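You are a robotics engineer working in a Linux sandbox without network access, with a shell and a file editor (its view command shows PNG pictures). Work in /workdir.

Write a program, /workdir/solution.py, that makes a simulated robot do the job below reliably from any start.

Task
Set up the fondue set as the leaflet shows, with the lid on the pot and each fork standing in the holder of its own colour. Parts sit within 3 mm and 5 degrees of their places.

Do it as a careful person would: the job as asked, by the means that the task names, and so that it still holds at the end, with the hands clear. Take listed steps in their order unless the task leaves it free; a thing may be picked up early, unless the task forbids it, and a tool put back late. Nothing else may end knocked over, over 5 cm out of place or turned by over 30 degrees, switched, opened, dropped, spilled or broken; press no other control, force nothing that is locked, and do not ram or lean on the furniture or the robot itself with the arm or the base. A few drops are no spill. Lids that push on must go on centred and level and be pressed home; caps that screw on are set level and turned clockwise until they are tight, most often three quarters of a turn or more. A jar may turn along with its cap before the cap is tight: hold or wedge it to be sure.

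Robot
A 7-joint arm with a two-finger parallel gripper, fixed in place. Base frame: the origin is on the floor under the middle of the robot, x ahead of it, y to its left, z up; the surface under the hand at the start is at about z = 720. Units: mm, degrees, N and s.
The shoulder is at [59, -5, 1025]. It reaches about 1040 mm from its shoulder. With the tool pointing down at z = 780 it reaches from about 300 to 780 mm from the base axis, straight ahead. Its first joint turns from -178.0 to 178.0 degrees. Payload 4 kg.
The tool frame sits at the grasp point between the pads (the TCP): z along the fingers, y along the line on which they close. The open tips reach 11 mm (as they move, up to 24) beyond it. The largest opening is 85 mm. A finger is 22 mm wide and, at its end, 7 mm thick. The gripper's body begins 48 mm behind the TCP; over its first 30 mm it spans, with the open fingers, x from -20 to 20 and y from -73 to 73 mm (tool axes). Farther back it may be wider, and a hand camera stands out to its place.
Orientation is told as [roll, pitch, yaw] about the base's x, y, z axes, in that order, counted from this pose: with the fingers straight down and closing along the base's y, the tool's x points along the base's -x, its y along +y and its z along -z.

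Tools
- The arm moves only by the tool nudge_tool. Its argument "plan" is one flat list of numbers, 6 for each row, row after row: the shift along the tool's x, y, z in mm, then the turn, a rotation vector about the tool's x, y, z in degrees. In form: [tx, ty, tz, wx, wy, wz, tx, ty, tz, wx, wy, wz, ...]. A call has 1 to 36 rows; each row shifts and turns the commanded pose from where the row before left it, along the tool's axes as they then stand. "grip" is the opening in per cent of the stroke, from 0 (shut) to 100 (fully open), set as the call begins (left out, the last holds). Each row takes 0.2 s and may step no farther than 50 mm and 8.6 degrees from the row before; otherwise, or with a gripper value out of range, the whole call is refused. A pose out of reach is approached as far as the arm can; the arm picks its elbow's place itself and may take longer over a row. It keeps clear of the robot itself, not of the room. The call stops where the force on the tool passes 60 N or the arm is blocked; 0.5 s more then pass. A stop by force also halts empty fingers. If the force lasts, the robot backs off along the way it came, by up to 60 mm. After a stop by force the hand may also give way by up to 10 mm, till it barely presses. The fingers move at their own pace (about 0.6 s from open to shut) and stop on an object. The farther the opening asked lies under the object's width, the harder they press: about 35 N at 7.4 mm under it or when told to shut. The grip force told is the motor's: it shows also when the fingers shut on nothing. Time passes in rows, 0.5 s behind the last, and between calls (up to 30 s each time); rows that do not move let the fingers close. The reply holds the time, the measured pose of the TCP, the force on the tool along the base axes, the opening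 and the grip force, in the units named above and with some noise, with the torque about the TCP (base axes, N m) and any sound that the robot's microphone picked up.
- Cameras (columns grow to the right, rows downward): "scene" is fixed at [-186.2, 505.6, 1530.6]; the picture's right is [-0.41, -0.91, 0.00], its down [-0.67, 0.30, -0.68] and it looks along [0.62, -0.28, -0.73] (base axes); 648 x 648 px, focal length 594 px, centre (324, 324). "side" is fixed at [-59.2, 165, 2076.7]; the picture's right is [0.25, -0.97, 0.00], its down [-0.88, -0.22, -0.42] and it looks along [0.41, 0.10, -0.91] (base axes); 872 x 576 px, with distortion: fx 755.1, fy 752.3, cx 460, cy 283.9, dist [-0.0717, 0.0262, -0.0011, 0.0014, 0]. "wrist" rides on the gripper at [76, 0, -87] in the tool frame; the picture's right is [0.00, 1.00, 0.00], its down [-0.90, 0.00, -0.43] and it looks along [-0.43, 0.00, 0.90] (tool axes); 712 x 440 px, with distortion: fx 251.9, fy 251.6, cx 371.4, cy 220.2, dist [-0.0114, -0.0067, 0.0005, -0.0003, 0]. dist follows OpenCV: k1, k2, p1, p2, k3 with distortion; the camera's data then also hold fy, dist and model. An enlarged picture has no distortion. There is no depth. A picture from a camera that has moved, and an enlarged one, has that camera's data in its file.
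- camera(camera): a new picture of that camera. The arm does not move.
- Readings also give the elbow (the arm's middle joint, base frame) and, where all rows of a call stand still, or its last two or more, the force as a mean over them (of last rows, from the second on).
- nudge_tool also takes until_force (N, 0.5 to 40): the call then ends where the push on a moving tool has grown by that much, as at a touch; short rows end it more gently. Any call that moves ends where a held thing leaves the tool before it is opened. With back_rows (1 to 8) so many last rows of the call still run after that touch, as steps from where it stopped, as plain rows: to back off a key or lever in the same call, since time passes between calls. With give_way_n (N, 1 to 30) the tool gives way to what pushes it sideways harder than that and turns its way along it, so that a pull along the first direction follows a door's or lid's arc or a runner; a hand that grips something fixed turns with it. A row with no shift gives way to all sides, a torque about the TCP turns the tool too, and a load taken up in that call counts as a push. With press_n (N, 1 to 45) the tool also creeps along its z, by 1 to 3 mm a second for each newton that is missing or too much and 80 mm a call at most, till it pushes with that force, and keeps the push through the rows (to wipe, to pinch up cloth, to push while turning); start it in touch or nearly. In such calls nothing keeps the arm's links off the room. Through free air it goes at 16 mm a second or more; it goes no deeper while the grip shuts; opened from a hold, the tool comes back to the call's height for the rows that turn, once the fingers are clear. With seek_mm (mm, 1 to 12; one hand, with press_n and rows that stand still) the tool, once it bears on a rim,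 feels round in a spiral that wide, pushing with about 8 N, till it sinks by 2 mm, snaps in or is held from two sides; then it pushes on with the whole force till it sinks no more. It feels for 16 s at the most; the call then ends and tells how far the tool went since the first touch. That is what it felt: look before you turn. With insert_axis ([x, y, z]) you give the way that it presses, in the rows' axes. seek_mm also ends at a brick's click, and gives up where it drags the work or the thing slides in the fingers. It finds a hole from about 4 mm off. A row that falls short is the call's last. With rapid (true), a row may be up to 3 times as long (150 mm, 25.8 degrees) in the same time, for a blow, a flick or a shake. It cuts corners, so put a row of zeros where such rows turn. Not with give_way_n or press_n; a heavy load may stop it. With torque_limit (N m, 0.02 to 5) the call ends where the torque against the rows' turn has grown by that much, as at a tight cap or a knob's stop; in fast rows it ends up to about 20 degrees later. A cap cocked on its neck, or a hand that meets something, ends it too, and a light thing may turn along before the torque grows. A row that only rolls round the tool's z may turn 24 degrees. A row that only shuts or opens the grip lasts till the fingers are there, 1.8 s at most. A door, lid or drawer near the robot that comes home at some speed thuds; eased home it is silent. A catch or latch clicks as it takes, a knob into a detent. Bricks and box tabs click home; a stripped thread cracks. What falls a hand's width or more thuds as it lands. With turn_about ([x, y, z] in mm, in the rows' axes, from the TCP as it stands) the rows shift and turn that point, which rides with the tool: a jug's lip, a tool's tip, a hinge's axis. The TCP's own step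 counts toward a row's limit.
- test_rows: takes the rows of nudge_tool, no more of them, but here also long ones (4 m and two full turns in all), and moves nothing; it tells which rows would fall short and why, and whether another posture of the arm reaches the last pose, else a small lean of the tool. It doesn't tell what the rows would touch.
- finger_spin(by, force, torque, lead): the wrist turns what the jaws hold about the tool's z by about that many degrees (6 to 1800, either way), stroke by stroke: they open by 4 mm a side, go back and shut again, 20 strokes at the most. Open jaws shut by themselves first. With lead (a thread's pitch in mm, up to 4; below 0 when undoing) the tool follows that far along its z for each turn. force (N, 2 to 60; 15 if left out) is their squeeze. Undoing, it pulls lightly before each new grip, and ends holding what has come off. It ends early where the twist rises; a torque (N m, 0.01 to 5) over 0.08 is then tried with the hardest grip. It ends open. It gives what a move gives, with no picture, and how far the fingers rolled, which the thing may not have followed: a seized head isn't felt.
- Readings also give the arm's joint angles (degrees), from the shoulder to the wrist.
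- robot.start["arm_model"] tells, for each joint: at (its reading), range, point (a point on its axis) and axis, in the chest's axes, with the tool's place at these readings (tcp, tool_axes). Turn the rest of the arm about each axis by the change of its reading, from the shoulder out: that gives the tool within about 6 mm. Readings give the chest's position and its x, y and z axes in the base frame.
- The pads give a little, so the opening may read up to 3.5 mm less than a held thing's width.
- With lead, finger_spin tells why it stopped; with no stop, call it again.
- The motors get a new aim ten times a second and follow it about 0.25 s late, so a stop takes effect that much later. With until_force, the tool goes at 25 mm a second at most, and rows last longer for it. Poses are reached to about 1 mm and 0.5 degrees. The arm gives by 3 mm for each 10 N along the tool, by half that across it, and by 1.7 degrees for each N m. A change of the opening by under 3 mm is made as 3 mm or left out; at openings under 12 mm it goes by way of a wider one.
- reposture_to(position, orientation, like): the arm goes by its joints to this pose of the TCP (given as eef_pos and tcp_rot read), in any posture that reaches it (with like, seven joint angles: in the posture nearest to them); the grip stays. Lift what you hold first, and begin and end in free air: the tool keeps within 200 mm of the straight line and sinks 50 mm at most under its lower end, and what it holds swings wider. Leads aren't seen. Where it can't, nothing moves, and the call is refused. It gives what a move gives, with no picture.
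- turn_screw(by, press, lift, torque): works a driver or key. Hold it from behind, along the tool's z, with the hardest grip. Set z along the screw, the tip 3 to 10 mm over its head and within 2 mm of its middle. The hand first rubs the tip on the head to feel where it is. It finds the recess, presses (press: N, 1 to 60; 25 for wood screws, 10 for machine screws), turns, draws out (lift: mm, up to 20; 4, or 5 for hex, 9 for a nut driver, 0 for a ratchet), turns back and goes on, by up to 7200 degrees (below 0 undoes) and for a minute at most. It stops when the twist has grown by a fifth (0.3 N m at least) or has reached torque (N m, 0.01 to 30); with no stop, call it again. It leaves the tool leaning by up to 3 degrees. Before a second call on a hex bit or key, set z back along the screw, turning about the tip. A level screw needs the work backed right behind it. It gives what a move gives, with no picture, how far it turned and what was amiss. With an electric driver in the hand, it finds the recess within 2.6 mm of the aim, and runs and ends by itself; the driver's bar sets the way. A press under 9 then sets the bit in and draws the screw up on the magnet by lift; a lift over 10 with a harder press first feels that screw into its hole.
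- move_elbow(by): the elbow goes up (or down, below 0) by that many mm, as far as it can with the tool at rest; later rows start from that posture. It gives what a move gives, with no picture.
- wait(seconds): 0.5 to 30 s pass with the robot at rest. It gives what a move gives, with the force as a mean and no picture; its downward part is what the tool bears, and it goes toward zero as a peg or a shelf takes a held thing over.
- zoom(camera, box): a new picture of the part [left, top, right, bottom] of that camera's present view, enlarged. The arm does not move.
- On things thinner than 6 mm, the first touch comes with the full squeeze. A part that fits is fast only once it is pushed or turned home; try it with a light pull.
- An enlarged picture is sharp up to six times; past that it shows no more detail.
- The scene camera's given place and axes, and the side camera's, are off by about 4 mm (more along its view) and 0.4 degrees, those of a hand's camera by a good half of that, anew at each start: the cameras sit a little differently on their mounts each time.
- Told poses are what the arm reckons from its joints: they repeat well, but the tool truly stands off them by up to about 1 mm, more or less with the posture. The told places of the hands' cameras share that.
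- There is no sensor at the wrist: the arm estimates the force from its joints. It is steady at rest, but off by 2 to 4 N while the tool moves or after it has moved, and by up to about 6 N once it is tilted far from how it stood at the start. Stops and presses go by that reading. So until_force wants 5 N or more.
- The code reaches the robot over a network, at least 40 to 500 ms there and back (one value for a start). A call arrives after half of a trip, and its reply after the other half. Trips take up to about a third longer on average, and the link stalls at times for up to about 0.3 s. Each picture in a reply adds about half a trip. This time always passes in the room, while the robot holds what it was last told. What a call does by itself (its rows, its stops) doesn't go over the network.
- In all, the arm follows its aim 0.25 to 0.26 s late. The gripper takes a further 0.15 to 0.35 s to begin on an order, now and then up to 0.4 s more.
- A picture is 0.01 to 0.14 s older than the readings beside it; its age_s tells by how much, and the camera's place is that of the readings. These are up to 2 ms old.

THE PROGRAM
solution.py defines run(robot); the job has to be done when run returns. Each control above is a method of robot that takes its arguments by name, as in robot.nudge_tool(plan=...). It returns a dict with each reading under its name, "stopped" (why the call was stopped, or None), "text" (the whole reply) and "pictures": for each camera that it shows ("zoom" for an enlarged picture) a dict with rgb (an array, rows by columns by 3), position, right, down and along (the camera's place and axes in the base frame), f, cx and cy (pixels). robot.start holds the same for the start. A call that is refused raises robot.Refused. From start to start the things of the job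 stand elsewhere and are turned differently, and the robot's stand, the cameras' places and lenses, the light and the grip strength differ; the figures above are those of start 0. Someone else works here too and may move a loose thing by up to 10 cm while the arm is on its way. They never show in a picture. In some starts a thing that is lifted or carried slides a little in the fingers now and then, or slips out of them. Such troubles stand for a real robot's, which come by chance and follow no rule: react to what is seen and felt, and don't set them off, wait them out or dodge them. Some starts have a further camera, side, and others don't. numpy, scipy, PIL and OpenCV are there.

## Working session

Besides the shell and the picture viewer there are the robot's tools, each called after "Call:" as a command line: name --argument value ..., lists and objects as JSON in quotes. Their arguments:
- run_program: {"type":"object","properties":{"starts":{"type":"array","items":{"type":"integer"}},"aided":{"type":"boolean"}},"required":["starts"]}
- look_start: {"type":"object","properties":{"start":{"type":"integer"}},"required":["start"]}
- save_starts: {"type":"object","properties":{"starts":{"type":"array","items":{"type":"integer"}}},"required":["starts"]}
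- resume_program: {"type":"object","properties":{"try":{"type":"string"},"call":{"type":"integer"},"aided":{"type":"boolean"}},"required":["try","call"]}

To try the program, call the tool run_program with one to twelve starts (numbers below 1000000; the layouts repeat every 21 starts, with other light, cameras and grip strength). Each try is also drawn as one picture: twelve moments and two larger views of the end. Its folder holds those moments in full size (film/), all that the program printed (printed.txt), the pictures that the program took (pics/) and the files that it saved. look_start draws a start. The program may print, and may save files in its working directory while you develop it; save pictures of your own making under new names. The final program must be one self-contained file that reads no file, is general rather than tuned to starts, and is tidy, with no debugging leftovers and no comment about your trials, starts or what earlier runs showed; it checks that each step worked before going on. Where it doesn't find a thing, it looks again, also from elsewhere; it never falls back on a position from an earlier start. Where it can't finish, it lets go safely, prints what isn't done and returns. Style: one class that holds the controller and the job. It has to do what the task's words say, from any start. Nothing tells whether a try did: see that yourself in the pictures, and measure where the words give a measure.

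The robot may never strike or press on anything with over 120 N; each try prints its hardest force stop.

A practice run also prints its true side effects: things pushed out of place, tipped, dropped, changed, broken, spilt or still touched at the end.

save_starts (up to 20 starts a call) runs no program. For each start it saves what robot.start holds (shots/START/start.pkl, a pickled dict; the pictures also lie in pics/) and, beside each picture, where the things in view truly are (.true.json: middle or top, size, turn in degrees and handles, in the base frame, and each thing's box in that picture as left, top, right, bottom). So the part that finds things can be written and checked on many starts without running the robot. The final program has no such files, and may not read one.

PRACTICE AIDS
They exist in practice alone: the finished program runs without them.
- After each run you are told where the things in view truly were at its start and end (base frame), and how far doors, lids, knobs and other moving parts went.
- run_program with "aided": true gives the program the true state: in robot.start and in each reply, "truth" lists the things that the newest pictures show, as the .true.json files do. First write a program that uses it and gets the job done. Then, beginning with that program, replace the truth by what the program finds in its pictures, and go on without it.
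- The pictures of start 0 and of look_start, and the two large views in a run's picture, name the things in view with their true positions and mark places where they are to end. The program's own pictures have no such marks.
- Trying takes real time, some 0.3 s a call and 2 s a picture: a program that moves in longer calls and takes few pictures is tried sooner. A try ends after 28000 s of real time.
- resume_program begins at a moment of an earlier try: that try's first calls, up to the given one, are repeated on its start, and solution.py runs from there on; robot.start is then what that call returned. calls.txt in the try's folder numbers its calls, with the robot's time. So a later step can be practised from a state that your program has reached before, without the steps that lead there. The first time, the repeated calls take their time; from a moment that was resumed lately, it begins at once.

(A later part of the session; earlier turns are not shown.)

```bash
cd /workdir && wc -l src/*.py && cat src/a_geometry.py src/b_models.py
```

```text
  264 src/a_geometry.py
  181 src/b_models.py
  297 src/c_vision.py
  710 src/d_job.py
 1452 total
"""Sets up the fondue set: burner, legs, ring, pot, lid and forks, in the leaflet's order.

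Every thing is modelled from a few turned or extruded solids. The models are found in the hand
camera's pictures, fitted to their edges, and also serve to keep the hand clear of the other things.
Poses are 4 x 4 matrices in the robot's base frame; units are mm, degrees and N.
"""
import os, pickle, time  # DEV
from functools import lru_cache
from types import SimpleNamespace

import cv2
import numpy as np
from numpy.linalg import inv, norm
from scipy.optimize import least_squares, linear_sum_assignment
from scipy.spatial import cKDTree
from scipy.spatial.transform import Rotation

# ---------------------------------------------------------------- poses

UP = np.array([0.0, 0.0, 1.0])


def shift(x=0.0, y=0.0, z=0.0):
    pose = np.eye(4)
    pose[:3, 3] = x, y, z
    return pose


def turn(axes, degrees):
    pose = np.eye(4)
    pose[:3, :3] = Rotation.from_euler(axes, degrees, degrees=True).as_matrix()
    return pose


def motion(step):
    """The pose of a shift (mm) and a rotation vector (degrees)."""
    pose = shift(*step[:3])
    pose[:3, :3] = Rotation.from_rotvec(step[3:6], degrees=True).as_matrix()
    return pose


def step_of(pose):
    return np.r_[pose[:3, 3], Rotation.from_matrix(pose[:3, :3]).as_rotvec(degrees=True)]


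def apply(pose, points):
    return np.asarray(points, float) @ pose[:3, :3].T + pose[:3, 3]


def unit(vectors):
    return vectors / (norm(vectors, axis=-1, keepdims=True) + 1e-12)


def wrap(degrees, period=360.0):
    return (degrees + period / 2) % period - period / 2


def bearing(vector):
    return np.degrees(np.arctan2(vector[1], vector[0]))


def heading(degrees):
    return turn("z", degrees)[:3, 0]


def angle_between(a, b):
    return np.degrees(np.arctan2(norm(np.cross(a, b)), a @ b))


def swing(a, b):
    """The shortest turn that takes direction a to direction b."""
    return motion(np.r_[0, 0, 0, unit(np.cross(a, b)) * angle_between(a, b)])


def tilt_of(pose):
    return angle_between(pose[:3, 2], UP)


def yaw_of(pose):
    return bearing((swing(pose[:3, 2], UP) @ pose)[:3, 0])


def level(position, yaw=0.0):
    return shift(*position) @ turn("z", yaw)


def raised(pose, height):
    return shift(z=height) @ pose


FINGERS_DOWN = turn("y", 180)


def hand_pose(position, yaw, lean=0.0):
    """The tool pointing down, leaning its fingers toward the camera's side by lean."""
    return level(position, yaw) @ FINGERS_DOWN @ turn("y", lean)


# ---------------------------------------------------------------- solids


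def solid(outline, half, frame, tint, seen):
    """An outline turned about z (half is None), or extruded along z by half to either side."""
    corners = np.array(outline, float)
    sides = np.roll(corners, -1, 0) - corners
    if np.sum(corners[:, 0] * sides[:, 1] - corners[:, 1] * sides[:, 0]) < 0:
        return solid(corners[::-1], half, frame, tint, seen)
    body = SimpleNamespace(corners=corners, sides=sides, normals=unit(sides[:, ::-1] * [1, -1]), half=half,
                           frame=np.eye(4) if frame is None else frame, tint=tint, seen=seen)
    skin = skin_of(body)
    body.skin = apply(body.frame, skin)
    body.centre = (body.skin.min(0) + body.skin.max(0)) / 2
    body.radius = norm(body.skin - body.centre, axis=1).max() + 1
    return body


def lathe(outline, tint=None, frame=None, seen=True):
    return solid(outline, None, frame, tint, seen)


def prism(outline, half, tint=None, frame=None, seen=True):
    return solid(outline, half, frame, tint, seen)


def tube(inner, outer, low, high, tint=None, frame=None, seen=True):
    return lathe([(inner, low), (outer, low), (outer, high), (inner, high)], tint, frame, seen)


def box(xs, ys, zs, tint=None, frame=np.eye(4), seen=True):
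    outline = [(xs[0], ys[0]), (xs[1], ys[0]), (xs[1], ys[1]), (xs[0], ys[1])]
    return prism(outline, abs(zs[1] - zs[0]) / 2, tint, frame @ shift(z=np.mean(zs)), seen)


def spread(length, spacing, least=1, most=200):
    count = int(np.clip(np.ceil(length / spacing), least, most))
    return (np.arange(count) + 0.5) / count


def encloses(body, points):
    a, b = body.corners, body.corners + body.sides
    x, y = points[:, :1], points[:, 1:2]
    crossing = a[:, 0] + (y - a[:, 1]) * body.sides[:, 0] / (body.sides[:, 1] + 1e-12)
    return (((a[:, 1] > y) != (b[:, 1] > y)) & (x < crossing)).sum(1) % 2 == 1


def skin_of(body):
    """Points spread over the surface, in the solid's own frame."""
    spacing = max(3.0, np.ptp(body.corners, axis=0).max() / 40)
    rim = np.vstack([corner + np.outer(np.linspace(0, 1, int(norm(side) / spacing) + 2)[:-1], side)
                     for corner, side in zip(body.corners, body.sides)])
    if body.half is None:
        rounds = [(r, z, 2 * np.pi * spread(2 * np.pi * r, spacing, most=300)) for r, z in rim]
        return np.vstack([np.c_[r * np.cos(a), r * np.sin(a), np.full(len(a), z)] for r, z, a in rounds])
    low, high = body.corners.min(0), body.corners.max(0)
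    grid = np.mgrid[low[0] + 1:high[0]:spacing, low[1] + 1:high[1]:spacing].reshape(2, -1).T
    face = grid[encloses(body, grid)]
    layers = [(rim, z) for z in np.linspace(-body.half, body.half, int(2 * body.half / spacing) + 2)]
    return np.vstack([np.c_[flat, np.full(len(flat), z)]
                      for flat, z in layers + [(face, -body.half), (face, body.half)]])


def first_hit(body, eye, rays):
    """How far each ray from the eye runs before it meets the solid, all in the solid's own frame."""
    (x0, y0), (dx, dy) = body.corners.T, body.sides.T
    with np.errstate(divide="ignore", invalid="ignore"):
        if body.half is None:
            flat = np.abs(dy) < 1e-9
            slope = np.where(flat, 0, dx / dy)
            start, growth = x0 + slope * (eye[2] - y0), slope * rays[:, 2:]
            a = np.sum(rays[:, :2] ** 2, 1)[:, None] - growth ** 2
            b = (rays[:, :2] @ eye[:2])[:, None] - start * growth
            root = np.sqrt(b * b - a * (eye[:2] @ eye[:2] - start ** 2))
            runs = np.where(flat, (y0 - eye[2]) / rays[:, 2:], np.stack([-b - root, -b + root]) / a)
            radius = np.hypot(eye[0] + runs * rays[:, :1], eye[1] + runs * rays[:, 1:2])
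            share = np.where(flat, (radius - x0) / dx, (eye[2] + runs * rays[:, 2:] - y0) / dy)
            return np.where((share >= 0) & (share <= 1) & (runs > 0), runs, np.inf).min((0, 2))
        cross = rays[:, :1] * dy - rays[:, 1:2] * dx
        runs = ((x0 - eye[0]) * dy - (y0 - eye[1]) * dx) / cross
        share = ((x0 - eye[0]) * rays[:, 1:2] - (y0 - eye[1]) * rays[:, :1]) / cross
        met = (share >= 0) & (share <= 1) & (runs > 0) & (np.abs(eye[2] + runs * rays[:, 2:]) <= body.half)
        cap = (np.copysign(body.half, eye[2]) - eye[2]) / rays[:, 2]
        capped = (cap > 0) & encloses(body, eye[:2] + cap[:, None] * rays[:, :2])
        return np.minimum(np.where(met, runs, np.inf).min(1), np.where(capped, cap, np.inf))


def in_sight(points, eye, things):
    """Which points the eye sees past the things, given as (solids, pose)."""
    rays, lengths = unit(points - eye), norm(points - eye, axis=1)
    free = np.ones(len(points), bool)
    for solids, pose in things:
        for body in solids:
            offset = apply(pose, body.centre) - eye
            near = free & (offset @ offset - (rays @ offset) ** 2 < body.radius ** 2)
            if near.any():
                back = inv(pose @ body.frame)
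                free[near] = first_hit(body, apply(back, eye), rays[near] @ back[:3, :3].T) > lengths[near] - 0.6
    return free


def edges_of(body, eye):
    """The creases and outlines that the eye may see, as rows of point, direction and whether it is an outline.

    The directions run clockwise round the solid as the eye sees it.
    """
    found = []

    def add(points, direction, one, other, outline=False):
        sight = eye - points
        front = np.sum(sight * one, 1) > 0, np.sum(sight * other, 1) > 0
        outline = outline | (front[0] != front[1])
        crease = front[0] & (np.sum(np.atleast_2d(one * other), 1) < 0.93)
        sense = np.where(np.sum(np.cross(direction, sight) * (one + other), 1) > 0, 1, -1)
        found.append(np.c_[points, sense[:, None] * direction, outline][outline | crease])

    for corner, side, normal, before in zip(body.corners, body.sides, body.normals, np.roll(body.normals, 1, 0)):
        along = corner + np.outer(spread(norm(side), 2.5, most=30), side)
        if body.half is not None:
            normal, before = np.r_[normal, 0], np.r_[before, 0]
            for sign in (-1, 1):
                add(np.c_[along, np.full(len(along), sign * body.half)], unit(np.r_[side, 0]), normal, sign * UP)
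            heights = (2 * spread(2 * body.half, 2.5, most=30) - 1) * body.half
            add(np.r_[corner, 0] + np.outer(heights, UP), UP, normal, before)
            continue
        if corner[0] > 0.5:
            a = 2 * np.pi * spread(2 * np.pi * corner[0], 2.5, 10, 96)
            out = np.c_[np.cos(a), np.sin(a), 0 * a]
            add(corner[0] * out + corner[1] * UP, np.cross(UP, out),
                normal[0] * out + normal[1] * UP, before[0] * out + before[1] * UP)
        if normal[0] > 0.1 and norm(side) > 2.4:
            cosine = (corner[0] + normal[1] / normal[0] * (corner[1] - eye[2])) / (np.hypot(*eye[:2]) + 1e-9)
            for sign in (-1, 1) if abs(cosine) < 1 else ():
                out = heading(bearing(eye) + sign * np.degrees(np.arccos(cosine)))
                add(np.outer(along[:, 0], out) + np.outer(along[:, 1], UP), unit(side[0] * out + side[1] * UP),
                    out, out, True)
    return np.vstack(found)


def visible_edges(solids, pose, eye, others=()):
    """Points and directions of a thing's edges in sight of the eye, and which of them are outlines."""
    found = []
    for body in solids:
        if body.seen:
            frame = pose @ body.frame
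            rows = edges_of(body, apply(inv(frame), eye))
            found.append(np.c_[apply(frame, rows[:, :3]), rows[:, 3:6] @ frame[:3, :3].T, rows[:, 6]])
    rows = np.vstack(found)
    rows = rows[in_sight(rows[:, :3], eye, [(solids, pose), *others])]
    return rows[:, :3], rows[:, 3:6], rows[:, 6]


def visible_tints(solids, pose, eye, others=()):
    """For each tint of a thing, the points of that tint in sight of the eye."""
    found = {}
    for tint in dict.fromkeys(body.tint for body in solids if body.tint):
        points = apply(pose, np.vstack([body.skin for body in solids if body.tint == tint]))
        points = points[::len(points) // 1500 + 1]
        found[tint] = points[in_sight(points, eye, [(solids, pose), *others])]
    return found


def cloud_of(solids):
    return np.vstack([body.skin for body in solids])


# ---------------------------------------------------------------- the kit and the hand

TABLE = 720.0
UPRIGHT = turn("x", 90)
PLATE_RADIUS, PLATE_TOP = 117.9, 9.2
HOLDER_TOP = 59.0
HOLDERS = [level(102 * heading(a)) for a in (-50, -25, 0, 230, 205, 180)]
SOCKETS = [level(62 * heading(a) + PLATE_TOP * UP, a) for a in (270, 30, 150)]
POCKETS = [shift(0, y, 11) for y in (-52, 0, 52)]
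BLOCK_HOLES = [shift(x, y, 46) for x in (-43, 0, 43) for y in (-22, 22)]
FORK_TINTS = ("red", "orange", "yellow", "green", "blue", "white")


def socket(frame, tint, length, width, height):
    walls = [box((s * length, s * (length + 4)), (-width - 4, width + 4), (0, height), tint, frame, False)
             for s in (-1, 1)]
    return walls + [box((-length, length), (s * width, s * (width + 4)), (0, height), tint, frame, False)
                    for s in (-1, 1)]


def fork_solids(tint):
    handle = [(0, 92), (4.1, 92), (6.1, 99.5), (6.55, 140), (6.45, 160), (4.5, 165), (0, 165)]
    return [lathe(handle, tint), tube(0, 2.35, 21, 92), tube(0, 3.1, 0, 23, seen=False)]


SOLIDS = {
    "base": [tube(0, PLATE_RADIUS, 0, PLATE_TOP, "iron"),
             lathe([(27.4, PLATE_TOP), (31.9, PLATE_TOP), (31.9, 16.2), (29.5, 16.2), (27.4, 14)], "iron"),
             *[lathe([(4, PLATE_TOP), (8.9, PLATE_TOP), (8.9, HOLDER_TOP), (6.55, HOLDER_TOP), (4, 56)], None, at)
               for at in HOLDERS],
             *[wall for at in SOCKETS for wall in socket(at, None, 8.2, 5.2, 18)]],
    "cup": [lathe([(0, 0), (25.5, 0), (27, 1.5), (27, 26.5), (25.5, 27.8), (24, 27.8), (24, 3.5), (0, 3.5)])],
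    "tin": [lathe([(0, 0), (20.8, 0), (22.6, 2.6), (22.6, 33.4), (20.8, 36.2), (0, 36.2)]),
            tube(0, 18.35, 36.2, 36.5, "gel")],
    "collar": [lathe([(23, 0), (26.7, 0), (26.7, 9.8), (25, 17.2), (12, 17.2), (12, 13), (23, 13)], "brass"),
               *[tube(0, 2.15, 17.2, 17.3, None, level(18.3 * heading(a))) for a in range(0, 360, 30)]],
    "leg": [prism([(-6.4, 0), (6.4, 0), (8, 2), (8, 20), (13, 32), (23.5, 48), (25.5, 62), (18.5, 76), (18.5, 85),
                   (1.5, 85), (4, 77), (12, 62), (10, 48), (-1.5, 32), (-8, 20), (-8, 2)], 5, "iron", UPRIGHT),
            lathe([(0, 85), (3.5, 85), (3.5, 93.7), (1, 98), (0, 98)], "iron", shift(10))],
    "ring": [lathe([(51.4, 0), (64.5, 0), (64.5, 9.8), (53.6, 9.8), (51.4, 7.6)], "iron"),
             *[tube(4, 10.3, 0, 10, "iron", level(72 * heading(a))) for a in (30, 150, 270)]],
    "pot": [lathe([(0, 6), (58.5, 6), (63, 12), (65.5, 35), (66, 62), (63, 62), (62.5, 35), (60, 13), (0, 13)]),
            tube(0, 50.5, 0, 6), tube(0, 52, 13, 13.5, "cream", seen=False),
            *[prism([(64, -17.5), (83, -14.5), (86, -11.5), (86, 11.5), (83, 14.5), (64, 17.5)], 3.7, "red",
                    level(49.8 * UP, a)) for a in (0, 180)]],
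    "lid": [lathe([(0, 6), (66, 6), (66, 9), (50, 14), (20, 18), (0, 18)], "red"), tube(0, 61, 0, 6),
            lathe([(0, 18), (8, 18), (8, 27), (14.8, 29), (14.8, 37.5), (12.5, 40.6), (0, 40.6)], "iron")],
    "rack": [box((-30, 30), (-75, 75), (0, 10.5), "wood"),
             *[wall for at in POCKETS for wall in socket(at, None, 8.8, 5.8, 14)]],
    "block": [box((-60, 60), (-36, 36), (0, 46), "wood"), *[tube(0, 4.2, 0, 0.1, None, at) for at in BLOCK_HOLES]],
    "leaflet": [box((-210, 210), (0, 25), (0, 1), "paper"), box((-210, 210), (-25, 0), (0, 1), "table", seen=False),
                box((-210, 210), (0, 2), (0, 320), None, turn("x", -22), False)],
    "fork": fork_solids(None),
    **{tint + " fork": fork_solids(tint) for tint in FORK_TINTS},
}
LEGS = ("first leg", "second leg", "third leg")
SOLIDS.update(dict.fromkeys(LEGS, SOLIDS["leg"]))

# How a thing is looked for on the table: the height of its telling face, and the turn after which it repeats.
FACES = {"base": (PLATE_TOP, 0), "cup": (28, 0), "tin": (36, 0), "collar": (17, 0), "ring": (10, 120),
         "pot": (58, 180), "lid": (9, 0), "rack": (10.5, 180), "block": (46, 180), "leaflet": (1, 360)}

# Hue and its tolerance, range of saturation, and range of brightness against the table's.
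TINTS = {"table": (140, 35, 0.14, 0.45, -9, 9), "iron": (0, 180, 0, 0.22, -9, -0.4),
         "paper": (0, 180, 0, 0.12, -0.45, 9), "white": (0, 180, 0, 0.15, -0.8, 9),
         "cream": (-68, 40, 0.06, 0.3, -0.6, 9), "wood": (-58, 25, 0.17, 0.6, -1.3, 9),
         "brass": (-78, 22, 0.3, 9, -9, 9), "gel": (166, 20, 0.3, 9, -9, 9),
         "red": (-2, 19, 0.3, 9, -9, 9), "orange": (-42, 20, 0.3, 9, -9, 9), "yellow": (-82, 19, 0.45, 9, -9, 9),
         "green": (-146, 30, 0.25, 9, -9, 9), "blue": (122, 22, 0.38, 9, -9, 9)}
TABLE_CHROMA = np.array([-0.20, 0.17])

MOUNT = shift(75.6, 0, -87.4) @ turn("zy", [90, -25.5])
SHOULDER = np.array([60.0, 0.0, 1025.0])
UPPER_ARM, FOREARM, WRIST_LENGTH = 420.8, 314.3, 309.5
ARM_REACH = 720.0
FULL_OPENING = 85.0

HAND_BODY = [box((-20, 20), (-42, 42), (-100, -48)), tube(0, 40, -320, -100)]
HAND_FITTINGS = [box((-56, -30), (-18, 18), (-123, -84)), box((38, 80), (-46, 46), (-168, -140)),
                 box((62, 99), (-20, 20), (-117, -82))]


def finger_reach(opening):
    """How far the tips stand beyond the TCP."""
    return np.sqrt(57.15 ** 2 - (opening / 2 - 6.2) ** 2) - 33.15


@lru_cache(maxsize=None)
def hand_solids(opening):
    h, t = opening / 2, finger_reach(opening)
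    knuckle = np.array([60 + 0.17 * opening, -68 - 0.29 * opening])
    pad = [(h, t), (h + 7, t), (h + 7, t - 6), (h + 13, t - 8), (h + 13, t - 38), (h, t - 38)]
    link = [(h + 1, t - 38), (h + 14, t - 38), (h + 32, t - 47), knuckle, knuckle - [8, 8], (30, -96), (6, -72)]
    sides = [turn("xz", [90, 90 * sign]) for sign in (-1, 1)]
    return HAND_BODY + [prism(part, half, None, side) for side in sides for part, half in ((pad, 11), (link, 16))]


@lru_cache(maxsize=None)
def hand_cloud(opening):
    return thinned(cloud_of(hand_solids(opening) + HAND_FITTINGS), 5.0)


@lru_cache(maxsize=None)
def thing_cloud(kind):
    return thinned(cloud_of(SOLIDS[kind]), 3.0)


def kind_of(name):
    return name.split()[-1]


def thinned(points, cell):
    return points[np.unique(np.floor(points / cell), axis=0, return_index=True)[1]]


def grasp_of(pose, width, cost=0.0):
    """The tool's pose in a part's frame, the part's width there, and how much this grasp is a makeshift."""
    return SimpleNamespace(pose=pose, width=width, cost=cost)


def pinch(point, yaw, lean, width, cost=0.0, frame=np.eye(4)):
    """A grasp with the lowest corner of the fingertips at the height of the point."""
    tips = np.array(point) + 11 * abs(np.sin(np.radians(lean))) * UP
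    return grasp_of(frame @ hand_pose(tips, yaw, lean) @ shift(z=-finger_reach(width)), width, cost)


def across(tips, width, leans=(0, 12, 24)):
    return [pinch(tips * UP, yaw, lean, width) for yaw in range(0, 360, 15) for lean in leans]


def by_wall(radius, tips, width, angles, leans, cost=0.0):
    return [pinch(radius * heading(a) + tips * UP, a + side, lean, width, cost)
            for a in angles for side in (-90, 90) for lean in leans]


def lying(height, frame):
    """A part's pose on its side, with its top toward -x and the origin of the frame at that height."""
    return shift(z=height) @ turn("y", -90) @ inv(frame)


def askew(rest, places, tips, width, leans, cost=0.0):
    """Grasps of a lying part that lean toward its top, so that the hand can set it upright."""
    return [pinch([x + min(lean / 4, 7.5), 0, tips], yaw, sign * lean, width, cost, inv(rest))
            for x in places for yaw, sign in ((0, -1), (180, 1)) for lean in leans]


def handling(grasps, margin, standoff, depth, spin):
    """How a part is handled: its grasps, how much wider the fingers open for them and from how far they
    approach, how deep the part goes into its seat, and the turn after which it fits the seat again.
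    """
    return SimpleNamespace(grasps=grasps, margin=margin, standoff=standoff, depth=depth, spin=spin)


# The poses in which a part may lie after a fall, and the height of its outline there.
FALLEN = {"cup": [(lying(27, shift(z=17)), 27)], "tin": [(lying(22.6, shift(z=31)), 22.6)],
          "leg": [(lying(5, shift(17.75, 0, 55) @ turn("zy", [side, 8])), 10) for side in (-90, 90)],
          "fork": [(lying(6.5, shift(z=135)), 6.5)]}

HANDLING = {
    "cup": handling(across(11, 54) + askew(FALLEN["cup"][0][0], [-3], 17, 54, (0, 35, 45, 55)), 22, 45, 7, 15),
    "tin": handling(across(26.5, 45) + askew(FALLEN["tin"][0][0], [-11], 13, 45, (0, 45, 55)), 24, 40, 25, 15),
    "collar": handling(across(2.5, 53), 22, 45, 13, 30),
    "leg": handling([grasp_of(hand_pose([12, 0, 84], 0, -lean), 10, 25) for lean in (0, 10, 20, 30)]
                    + [grasp_of(hand_pose([12, 0, 84], 180, lean), 10) for lean in (0, 20, 30)]
                    + [grasp for rest, _ in FALLEN["leg"] for grasp in askew(rest, [0], 1.5, 14, (0, 35, 45, 55))],
                    18, 55, 18, 360),
    "ring": handling(by_wall(66.2, 1.3, 32, (30, 150, 270), (-12, 0, 12))
                     + by_wall(58, 1.3, 14, (90, 210, 330), (-12, 0, 12), 40), 20, 45, 13, 120),
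    "pot": handling(by_wall(64.3, 31, 5, [*range(40, 141, 10), *range(220, 321, 10)], (-24, -12, 0, 12, 24)),
                    25, 60, 6, 180),
    "lid": handling(across(22, 30), 26, 45, 6, 15),
    "fork": handling(across(128, 13, [0]) + askew(FALLEN["fork"][0][0], [0, -18, 18], 1.2, 13, (0, 22, 34, 46))
                     + askew(FALLEN["fork"][0][0], [60, 80, 100], 1.2, 5, (0, -25, -45), 10), 15, 60, 50, 15),
}

# What centres each part, and the part's pose from there, its height counted from the table.
SEATS = {"cup": ("base", shift(z=PLATE_TOP)), "tin": ("cup", shift(z=12.7)), "collar": ("tin", shift(z=36.5)),
         **{name: ("base", at) for name, at in zip(LEGS, SOCKETS[1:] + SOCKETS[:1])},
         "ring": ("base", shift(z=94.2)), "pot": ("ring", level(98.2 * UP, 90)), "lid": ("pot", shift(z=154.2))}
```

```bash
cd /workdir && cat src/c_vision.py
```

```text
# ---------------------------------------------------------------- pictures

SWELL = 0.12
SURE = 0.4


def view_of(picture, camera, hand=()):
    """A picture with the pose of its camera, and the hand where that may hide things."""
    rgb = picture["rgb"].astype(np.float32)
    tones = cv2.GaussianBlur(np.sqrt(rgb + 8), (0, 0), 0.7)
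    grain = np.median(norm(tones[::3, 2:] - tones[::3, :-2], axis=2))
    logs = np.log(cv2.GaussianBlur(rgb, (0, 0), 1.0) + 6)
    colour = np.dstack([logs[..., 0] - logs[..., 1], logs[..., 2] - logs[..., 1], logs.mean(2)])
    return SimpleNamespace(camera=camera, hand=list(hand), tones=tones, colour=colour, grain=max(grain, 0.04),
                           rgb=picture["rgb"],  # DEV
                           **lens_of(picture))


def lens_of(picture):
    return dict(focal=np.array([picture["f"], picture.get("fy", picture["f"])]),
                centre=np.array([picture["cx"], picture["cy"]]) - 0.5,
                dist=picture.get("dist", np.zeros(5)), size=np.array(picture["rgb"].shape[1::-1]))


def told_camera(picture):
    pose = shift(*picture["position"])
    pose[:3, :3] = Rotation.from_matrix(np.c_[picture["right"], picture["down"], picture["along"]]).as_matrix()
    return pose


def project(view, points):
    """The pixels of the points, and which of them lie in the picture."""
    local = apply(inv(view.camera), points)
    depth = np.maximum(local[..., 2], 1.0)
    x, y = local[..., 0] / depth, local[..., 1] / depth
    k1, k2, p1, p2, k3 = view.dist
    r = np.minimum(x * x + y * y, 3.0)
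    gain = 1 + r * (k1 + r * (k2 + r * k3))
    pixels = view.centre + view.focal * np.stack([x * gain + 2 * p1 * x * y + p2 * (r + 2 * x * x),
                                                  y * gain + 2 * p2 * x * y + p1 * (r + 2 * y * y)], -1)
    return pixels, (local[..., 2] > 1) & np.all((pixels > 1) & (pixels < view.size - 2), -1)


def sample(image, pixels):
    grid = pixels.astype(np.float32)
    values = cv2.remap(image, grid if grid.ndim == 3 else grid[None], None, cv2.INTER_LINEAR,
                       borderMode=cv2.BORDER_REPLICATE)
    return values if grid.ndim == 3 else values[0]


def has_tint(colour, tint):
    hue, tolerance, pale, deep, dark, bright = TINTS[tint]
    a, b, light = np.moveaxis(colour, -1, 0)
    saturation = np.hypot(a, b)
    return ((np.abs(wrap(np.degrees(np.arctan2(b, a)) - hue)) <= tolerance)
            & (saturation >= pale) & (saturation <= deep) & (light >= dark) & (light <= bright))


def table_colour(view):
    """The table is the bluest large surface in a wide view."""
    colour = cv2.blur(view.colour, (9, 9))[::4, ::4].reshape(-1, 3)
    blueness = colour[:, 1] - colour[:, 0]
    return np.median(colour[blueness > np.percentile(blueness, 92) - 0.12], 0)


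def balance(view, table):
    """Takes the colour cast out of a view, and counts its brightness from the table's."""
    view.colour -= np.r_[table[:2] - TABLE_CHROMA, table[2]].astype(np.float32)
    thin = view.colour[::4, ::4]
    lights = thin[has_tint(thin, "table"), 2]
    if len(lights) > 0.08 * thin[..., 2].size:
        view.colour[..., 2] -= np.percentile(lights, 60)
    return view


def colours_at(points, views, things):
    """The colours that the views show at those of the points that are in sight."""
    found = [np.zeros((0, 3))]
    for view in views:
        pixels, inside = project(view, points)
        inside &= in_sight(points, view.camera[:3, 3], [*things, *view.hand])
        if inside.any():
            found.append(sample(view.colour, pixels[inside]))
    return np.vstack(found)


def tint_share(kind, pose, views, others=()):
    """The share of a thing's tinted surface that the views show in that tint."""
    matches = []
    for tint in dict.fromkeys(body.tint for body in SOLIDS[kind] if body.tint):
        points = apply(pose, cloud_of([body for body in SOLIDS[kind] if body.tint == tint]))
        colours = colours_at(points[::len(points) // 1500 + 1], views, [(SOLIDS[kind], pose), *others])
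        matches.extend(has_tint(colours, tint))
    return float(np.mean(matches)) if matches else 1.0


def flat_maps(views, grid, tints):
    """Edge directions and tints on a level grid, as the mean of the views that show each cell."""
    maps, count = np.zeros((2 + len(tints), *grid.shape[:2]), np.float32), np.zeros(grid.shape[:2], np.float32)
    for view in views:
        pixels, shown = project(view, grid)
        coarse = grid[::4, ::4]
        free = in_sight(coarse.reshape(-1, 3), view.camera[:3, 3], view.hand).reshape(coarse.shape[:2])
        free = cv2.erode(free.astype(np.uint8), np.ones((3, 3), np.uint8))
        shown &= cv2.resize(free, grid.shape[1::-1], interpolation=cv2.INTER_NEAREST) > 0
        tones, colour = sample(view.tones, pixels), sample(view.colour, pixels)
        gx, gy = cv2.Sobel(tones, cv2.CV_32F, 1, 0) / 4, cv2.Sobel(tones, cv2.CV_32F, 0, 1) / 4
        energy = np.sum(gx * gx + gy * gy, 2) + 0.8
        layers = [np.sum(gy * gy - gx * gx, 2) / energy, -2 * np.sum(gx * gy, 2) / energy]
        maps += shown * np.array(layers + [has_tint(colour, tint) for tint in tints], np.float32)
        count += shown
    return maps / np.maximum(count, 1)


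def search(kind, rest, face, period, views, centre, reach, cell=2.0):
    """The likeliest places of a thing that lies as rest says, its telling face at the height face.

    Returns (score, pose) pairs, the best first.
    """
    solids, eye = SOLIDS[kind], np.array([0.3, 0.2, 1e5])
    points, directions, _ = visible_edges(solids, rest, eye)
    on_face = (np.abs(points[:, 2] - face) < 7) & (np.abs(directions[:, 2]) < 0.5)
    points, directions = points[on_face], directions[on_face]
    tints = visible_tints(solids, rest, eye)
    steps = np.arange(-reach, reach, cell)
    grid = np.dstack([*np.meshgrid(centre[0] + steps, centre[1] + steps), np.full((len(steps),) * 2, face)])
    maps = flat_maps(views, grid, tints)
    span = norm(points[:, :2], axis=1).max()
    half = int(max(norm(p[:, :2], axis=1).max(initial=0) for p in [points, *tints.values()]) / cell) + 2

    def response(layer, where, values):
        kernel = np.zeros((2 * half + 1,) * 2, np.float32)
        cells = np.round(where[:, :2] / cell).astype(int) + half
        np.add.at(kernel, (cells[:, 1], cells[:, 0]), values / max(len(where), 1))
        return cv2.filter2D(layer, -1, kernel, borderType=cv2.BORDER_CONSTANT)

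    best, best_yaw = np.full(grid.shape[:2], -1.0), np.zeros(grid.shape[:2])
    for yaw in np.arange(0, period, max(3.0, np.degrees(2.5 * cell / span))) if period else [0.0]:
        spin = turn("z", yaw)
        doubled = 2 * np.radians(bearing(directions.T) + yaw)
        score = sum(response(layer, apply(spin, points), part(doubled)) for layer, part in zip(maps, (np.cos, np.sin)))
        shares = [response(layer, apply(spin, where), 1.0) for layer, where in zip(maps[2:], tints.values())]
        score = score * (0.15 + 0.85 * np.mean(shares, 0)) if shares else score
        best_yaw[score > best] = yaw
        best = np.maximum(best, score)
    found = []
    for _ in range(6):
        row, column = np.unravel_index(best.argmax(), best.shape)
        found.append((best[row, column], level([*grid[row, column, :2], 0], best_yaw[row, column]) @ rest))
        cv2.circle(best, (int(column), int(row)), int(min(span, 40) / cell), -1.0, -1)
    return found


def trace(kind, pose, view, others, reach):
    """Looks across each visible edge of a thing for the edges in the picture, up to reach mm to either side.

    Returns rows of point, direction of the search, whether it is an outline, weight, pixel size, six offsets and
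    their six strengths.
    """
    eye = view.camera[:3, 3]
    points, directions, outline = visible_edges(SOLIDS[kind], pose, eye, [*others, *view.hand])
    across = np.cross(unit(points - eye), directions)
    keep = project(view, points)[1] & (norm(across, axis=1) > 0.15)
    if keep.sum() < 6:
        return np.zeros((0, 21))
    edges = np.c_[points, unit(across), outline][keep]
    weights = evened(edges, ((0.6 + 0.4 * outline) * norm(across, axis=1))[keep])
    points, across = edges[:, :3], edges[:, 3:6]
    pixel = np.median(apply(inv(view.camera), points)[:, 2]) / view.focal[0]
    count = int(reach / pixel) + 5
    offsets = np.arange(-count, count + 1) * pixel
    line = points[:, None] + offsets[:, None] * across[:, None]
    along = 1.5 * pixel * np.cross(across, unit(points - eye))[:, None]
    middle, shown = project(view, line)
    beside = project(view, line + along)[0] - middle
    tones = [sample(view.tones, middle + k * beside) for k in (-1, 0, 1)]
    mean = sum(tones) / 3
    slope = norm(mean[:, 2:] - mean[:, :-2], axis=2) * shown[:, 1:-1]
    oblique = norm(tones[2] - tones[0], axis=2)[:, 2:-2] / 1.5
    before, peak, after = slope[:, :-2], slope[:, 1:-1], slope[:, 2:]
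    excess = np.maximum(peak - 0.7 * oblique - 2 * view.grain, 0) * ((peak > before) & (peak >= after))
    places = offsets[2:-2] + pixel * np.clip((before - after) / np.minimum(2 * (before - 2 * peak + after), -1e-6), -1, 1)
    top = np.argsort(-excess, 1)[:, :6]
    strengths = np.take_along_axis(excess / (excess + 0.35), top, 1)
    return np.c_[edges, weights, np.full(len(points), pixel), np.take_along_axis(places, top, 1), strengths]


def levers(rows, frame):
    """How far each traced edge goes across itself for a unit step (mm, degree) along or about the frame's axes,
    and for each mm by which the thing looks stouter than it is.
    """
    across = rows[:, 3:6]
    turns = np.radians(np.cross(rows[:, :3] - frame[:3, 3], across))
    return np.c_[across @ frame[:3, :3], turns @ frame[:3, :3], rows[:, 6]]


def evened(edges, weights):
    """Gives more weight to the few edges that alone tell of some motion, such as the ends of a long thing."""
    arms = levers(edges, shift(*edges[:, :3].mean(0)))[:, :6]
    pull = np.sum(arms @ inv(arms.T * weights @ arms / weights.sum() + 0.01 * np.eye(6)) * arms, 1)
    return weights * np.clip(pull / np.average(pull, weights=weights), 0.5, 6)


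def agreement(rows, moved, blur):
    """For each edge, moved across by moved: how well the picture bears it out, and where it shows it."""
    gaps = rows[:, 9:15] - moved[:, None]
    votes = rows[:, 15:] * np.exp(-0.5 * (gaps / np.maximum(blur, 0.8 * rows[:, 8:9])) ** 2)
    best = votes.argmax(1)[:, None]
    return np.take_along_axis(votes, best, 1)[:, 0], np.take_along_axis(rows[:, 9:15], best, 1)[:, 0]


def scatter_step(rows, arms, so_far, reach, blur):
    """The step, in units of the prior's spread, that best lays the edges on the picture's: by random search."""
    rows, arms = rows[::len(rows) // 500 + 1], arms[::len(rows) // 500 + 1]
    cell, size = max(blur / 6, 0.15), len(so_far)
    table = np.array([sum(agreement(rows, np.full(len(rows), s), b)[0] for b in (blur, max(blur / 4, 0.35)))
                      for s in np.arange(-reach, reach, cell)]).T
    table = np.pad(table * (rows[:, 7] / rows[:, 7].sum())[:, None], ((0, 0), (1, 1))).astype(np.float32)
    shape = np.linalg.cholesky(inv(np.eye(size) + arms.T @ arms / len(arms) / (0.4 * reach) ** 2))
    random, steps = np.random.default_rng(0), np.zeros((1, size))
    for width, kept in ((1.2, 80), (0.4, 50), (0.2, 25), (0.1, 1)):
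        tries = steps[random.integers(len(steps), size=1500)] + width * random.normal(size=(1500, size)) @ shape.T
        steps = np.vstack([steps, tries])
        cells = np.clip(((steps @ arms.T + reach) / cell + 1.5).astype(int), 0, table.shape[1] - 1)
        score = 60 * table[np.arange(len(rows)), cells].sum(1) - 0.5 * np.sum((so_far + steps) ** 2, 1)
        steps = steps[np.argsort(-score)[:kept]]
    return steps[0]


def settle_step(rows, arms, so_far, blur):
    """The same by reweighted least squares, for a model that already lies close."""
    step = np.zeros(len(so_far))
    trust = min(1.0, 100 / rows[:, 7].sum()) / 0.2 ** 2
    for _ in range(10):
        votes, places = agreement(rows, arms @ step, blur)
        weighted = arms.T * (trust * votes * rows[:, 7])
        step = np.linalg.solve(weighted @ arms + np.eye(len(step)), weighted @ places - so_far)
    return step


def fit(kind, guess, views, slack, others=(), frame=None, reach=6.0):
    """Fits a thing to the edges in the views. It may stand off the guess by about slack along and about the
    frame's axes. Returns its pose, and the share of its edges that the pictures bear out.
    """
    frame, slack = guess if frame is None else frame, np.r_[slack, SWELL]
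    total, pose, support = np.zeros(7), guess, 0.0
    rounds = [(reach, reach / 6), (reach / 2, reach / 12)] if reach > 3 else []
    for span, blur in rounds + [(2.0, 0.35), (1.2, None), (1.0, None)]:
        rows = np.vstack([trace(kind, pose, view, others, span) for view in views])
        if len(rows) < 12:
            return guess, 0.0
        arms = levers(rows, shift(*frame[:3, :3] @ (total * slack)[:3]) @ frame) * slack
        total[6] = 0
        step = scatter_step(rows, arms, total, span, blur) if blur else settle_step(rows, arms, total, 0.3)
        total = total + step
        pose = frame @ motion(total * slack) @ inv(frame) @ guess
        support = np.average(agreement(rows, arms @ step, 0.35)[0], weights=rows[:, 7])
    fit.swell = total[6] * SWELL  # DEV
    return pose, support


def fit_held(kind, guess, views):
    """Fits a thing in the fingers: where it was gripped, unless the views speak for its having slid or swung."""
    tool = views[0].tool
    frame = tool @ turn("y", np.degrees(np.arctan2(-tool[2, 0], -tool[2, 2])))
    pose, support = fit(kind, guess, views, [0.2, 0.6, 0.3, 1, 0.3, 0.6], (), frame, 4)
    options = [(support + 0.06, pose, support)]
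    for drop in range(-8, 33, 8):
        pose, support = fit(kind, shift(*frame[:3, 2] * drop) @ guess, views, [0.6, 0.6, 3, 2, 5, 1], (), frame, 14)
        options.append((support, pose, support))
    fit_held.scores = np.array([o[2] for o in options])  # DEV
    return max(options, key=lambda option: option[0])[1:]


def calibrate(kind, sightings):
    """The turn and shift of the camera on its mount that make all sightings of a level thing agree.

    A sighting is a camera's pose and the thing's pose as that camera sees it. Returns the camera's
    correction, the thing's pose and what is left of their disagreement in mm.
    """
    points = thing_cloud(kind)[::40]
    first = sightings[0][1]
    start = level(first[:3, 3], yaw_of(first))

    def misses(values):
        correction, pose = motion(values[:6]), start @ motion(values[6:])
        found = [values[:6] / [3, 3, 3, 0.4, 0.4, 0.4], values[9:11] / 0.05, [(pose[2, 3] - TABLE) / 0.4]]
        for camera, seen in sightings:
            wanted, local = apply(inv(camera) @ seen, points), apply(inv(camera @ correction) @ pose, points)
            found.append((local[:, :2] * wanted[:, 2:] / local[:, 2:] - wanted[:, :2]).ravel() * 8 / len(points) ** 0.5)
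        return np.concatenate(found)

    result = least_squares(misses, np.zeros(12))
    left = np.sqrt(np.sum(result.fun[9:] ** 2) / len(sightings)) / 8
    return motion(result.x[:6]), start @ motion(result.x[6:]), left
```

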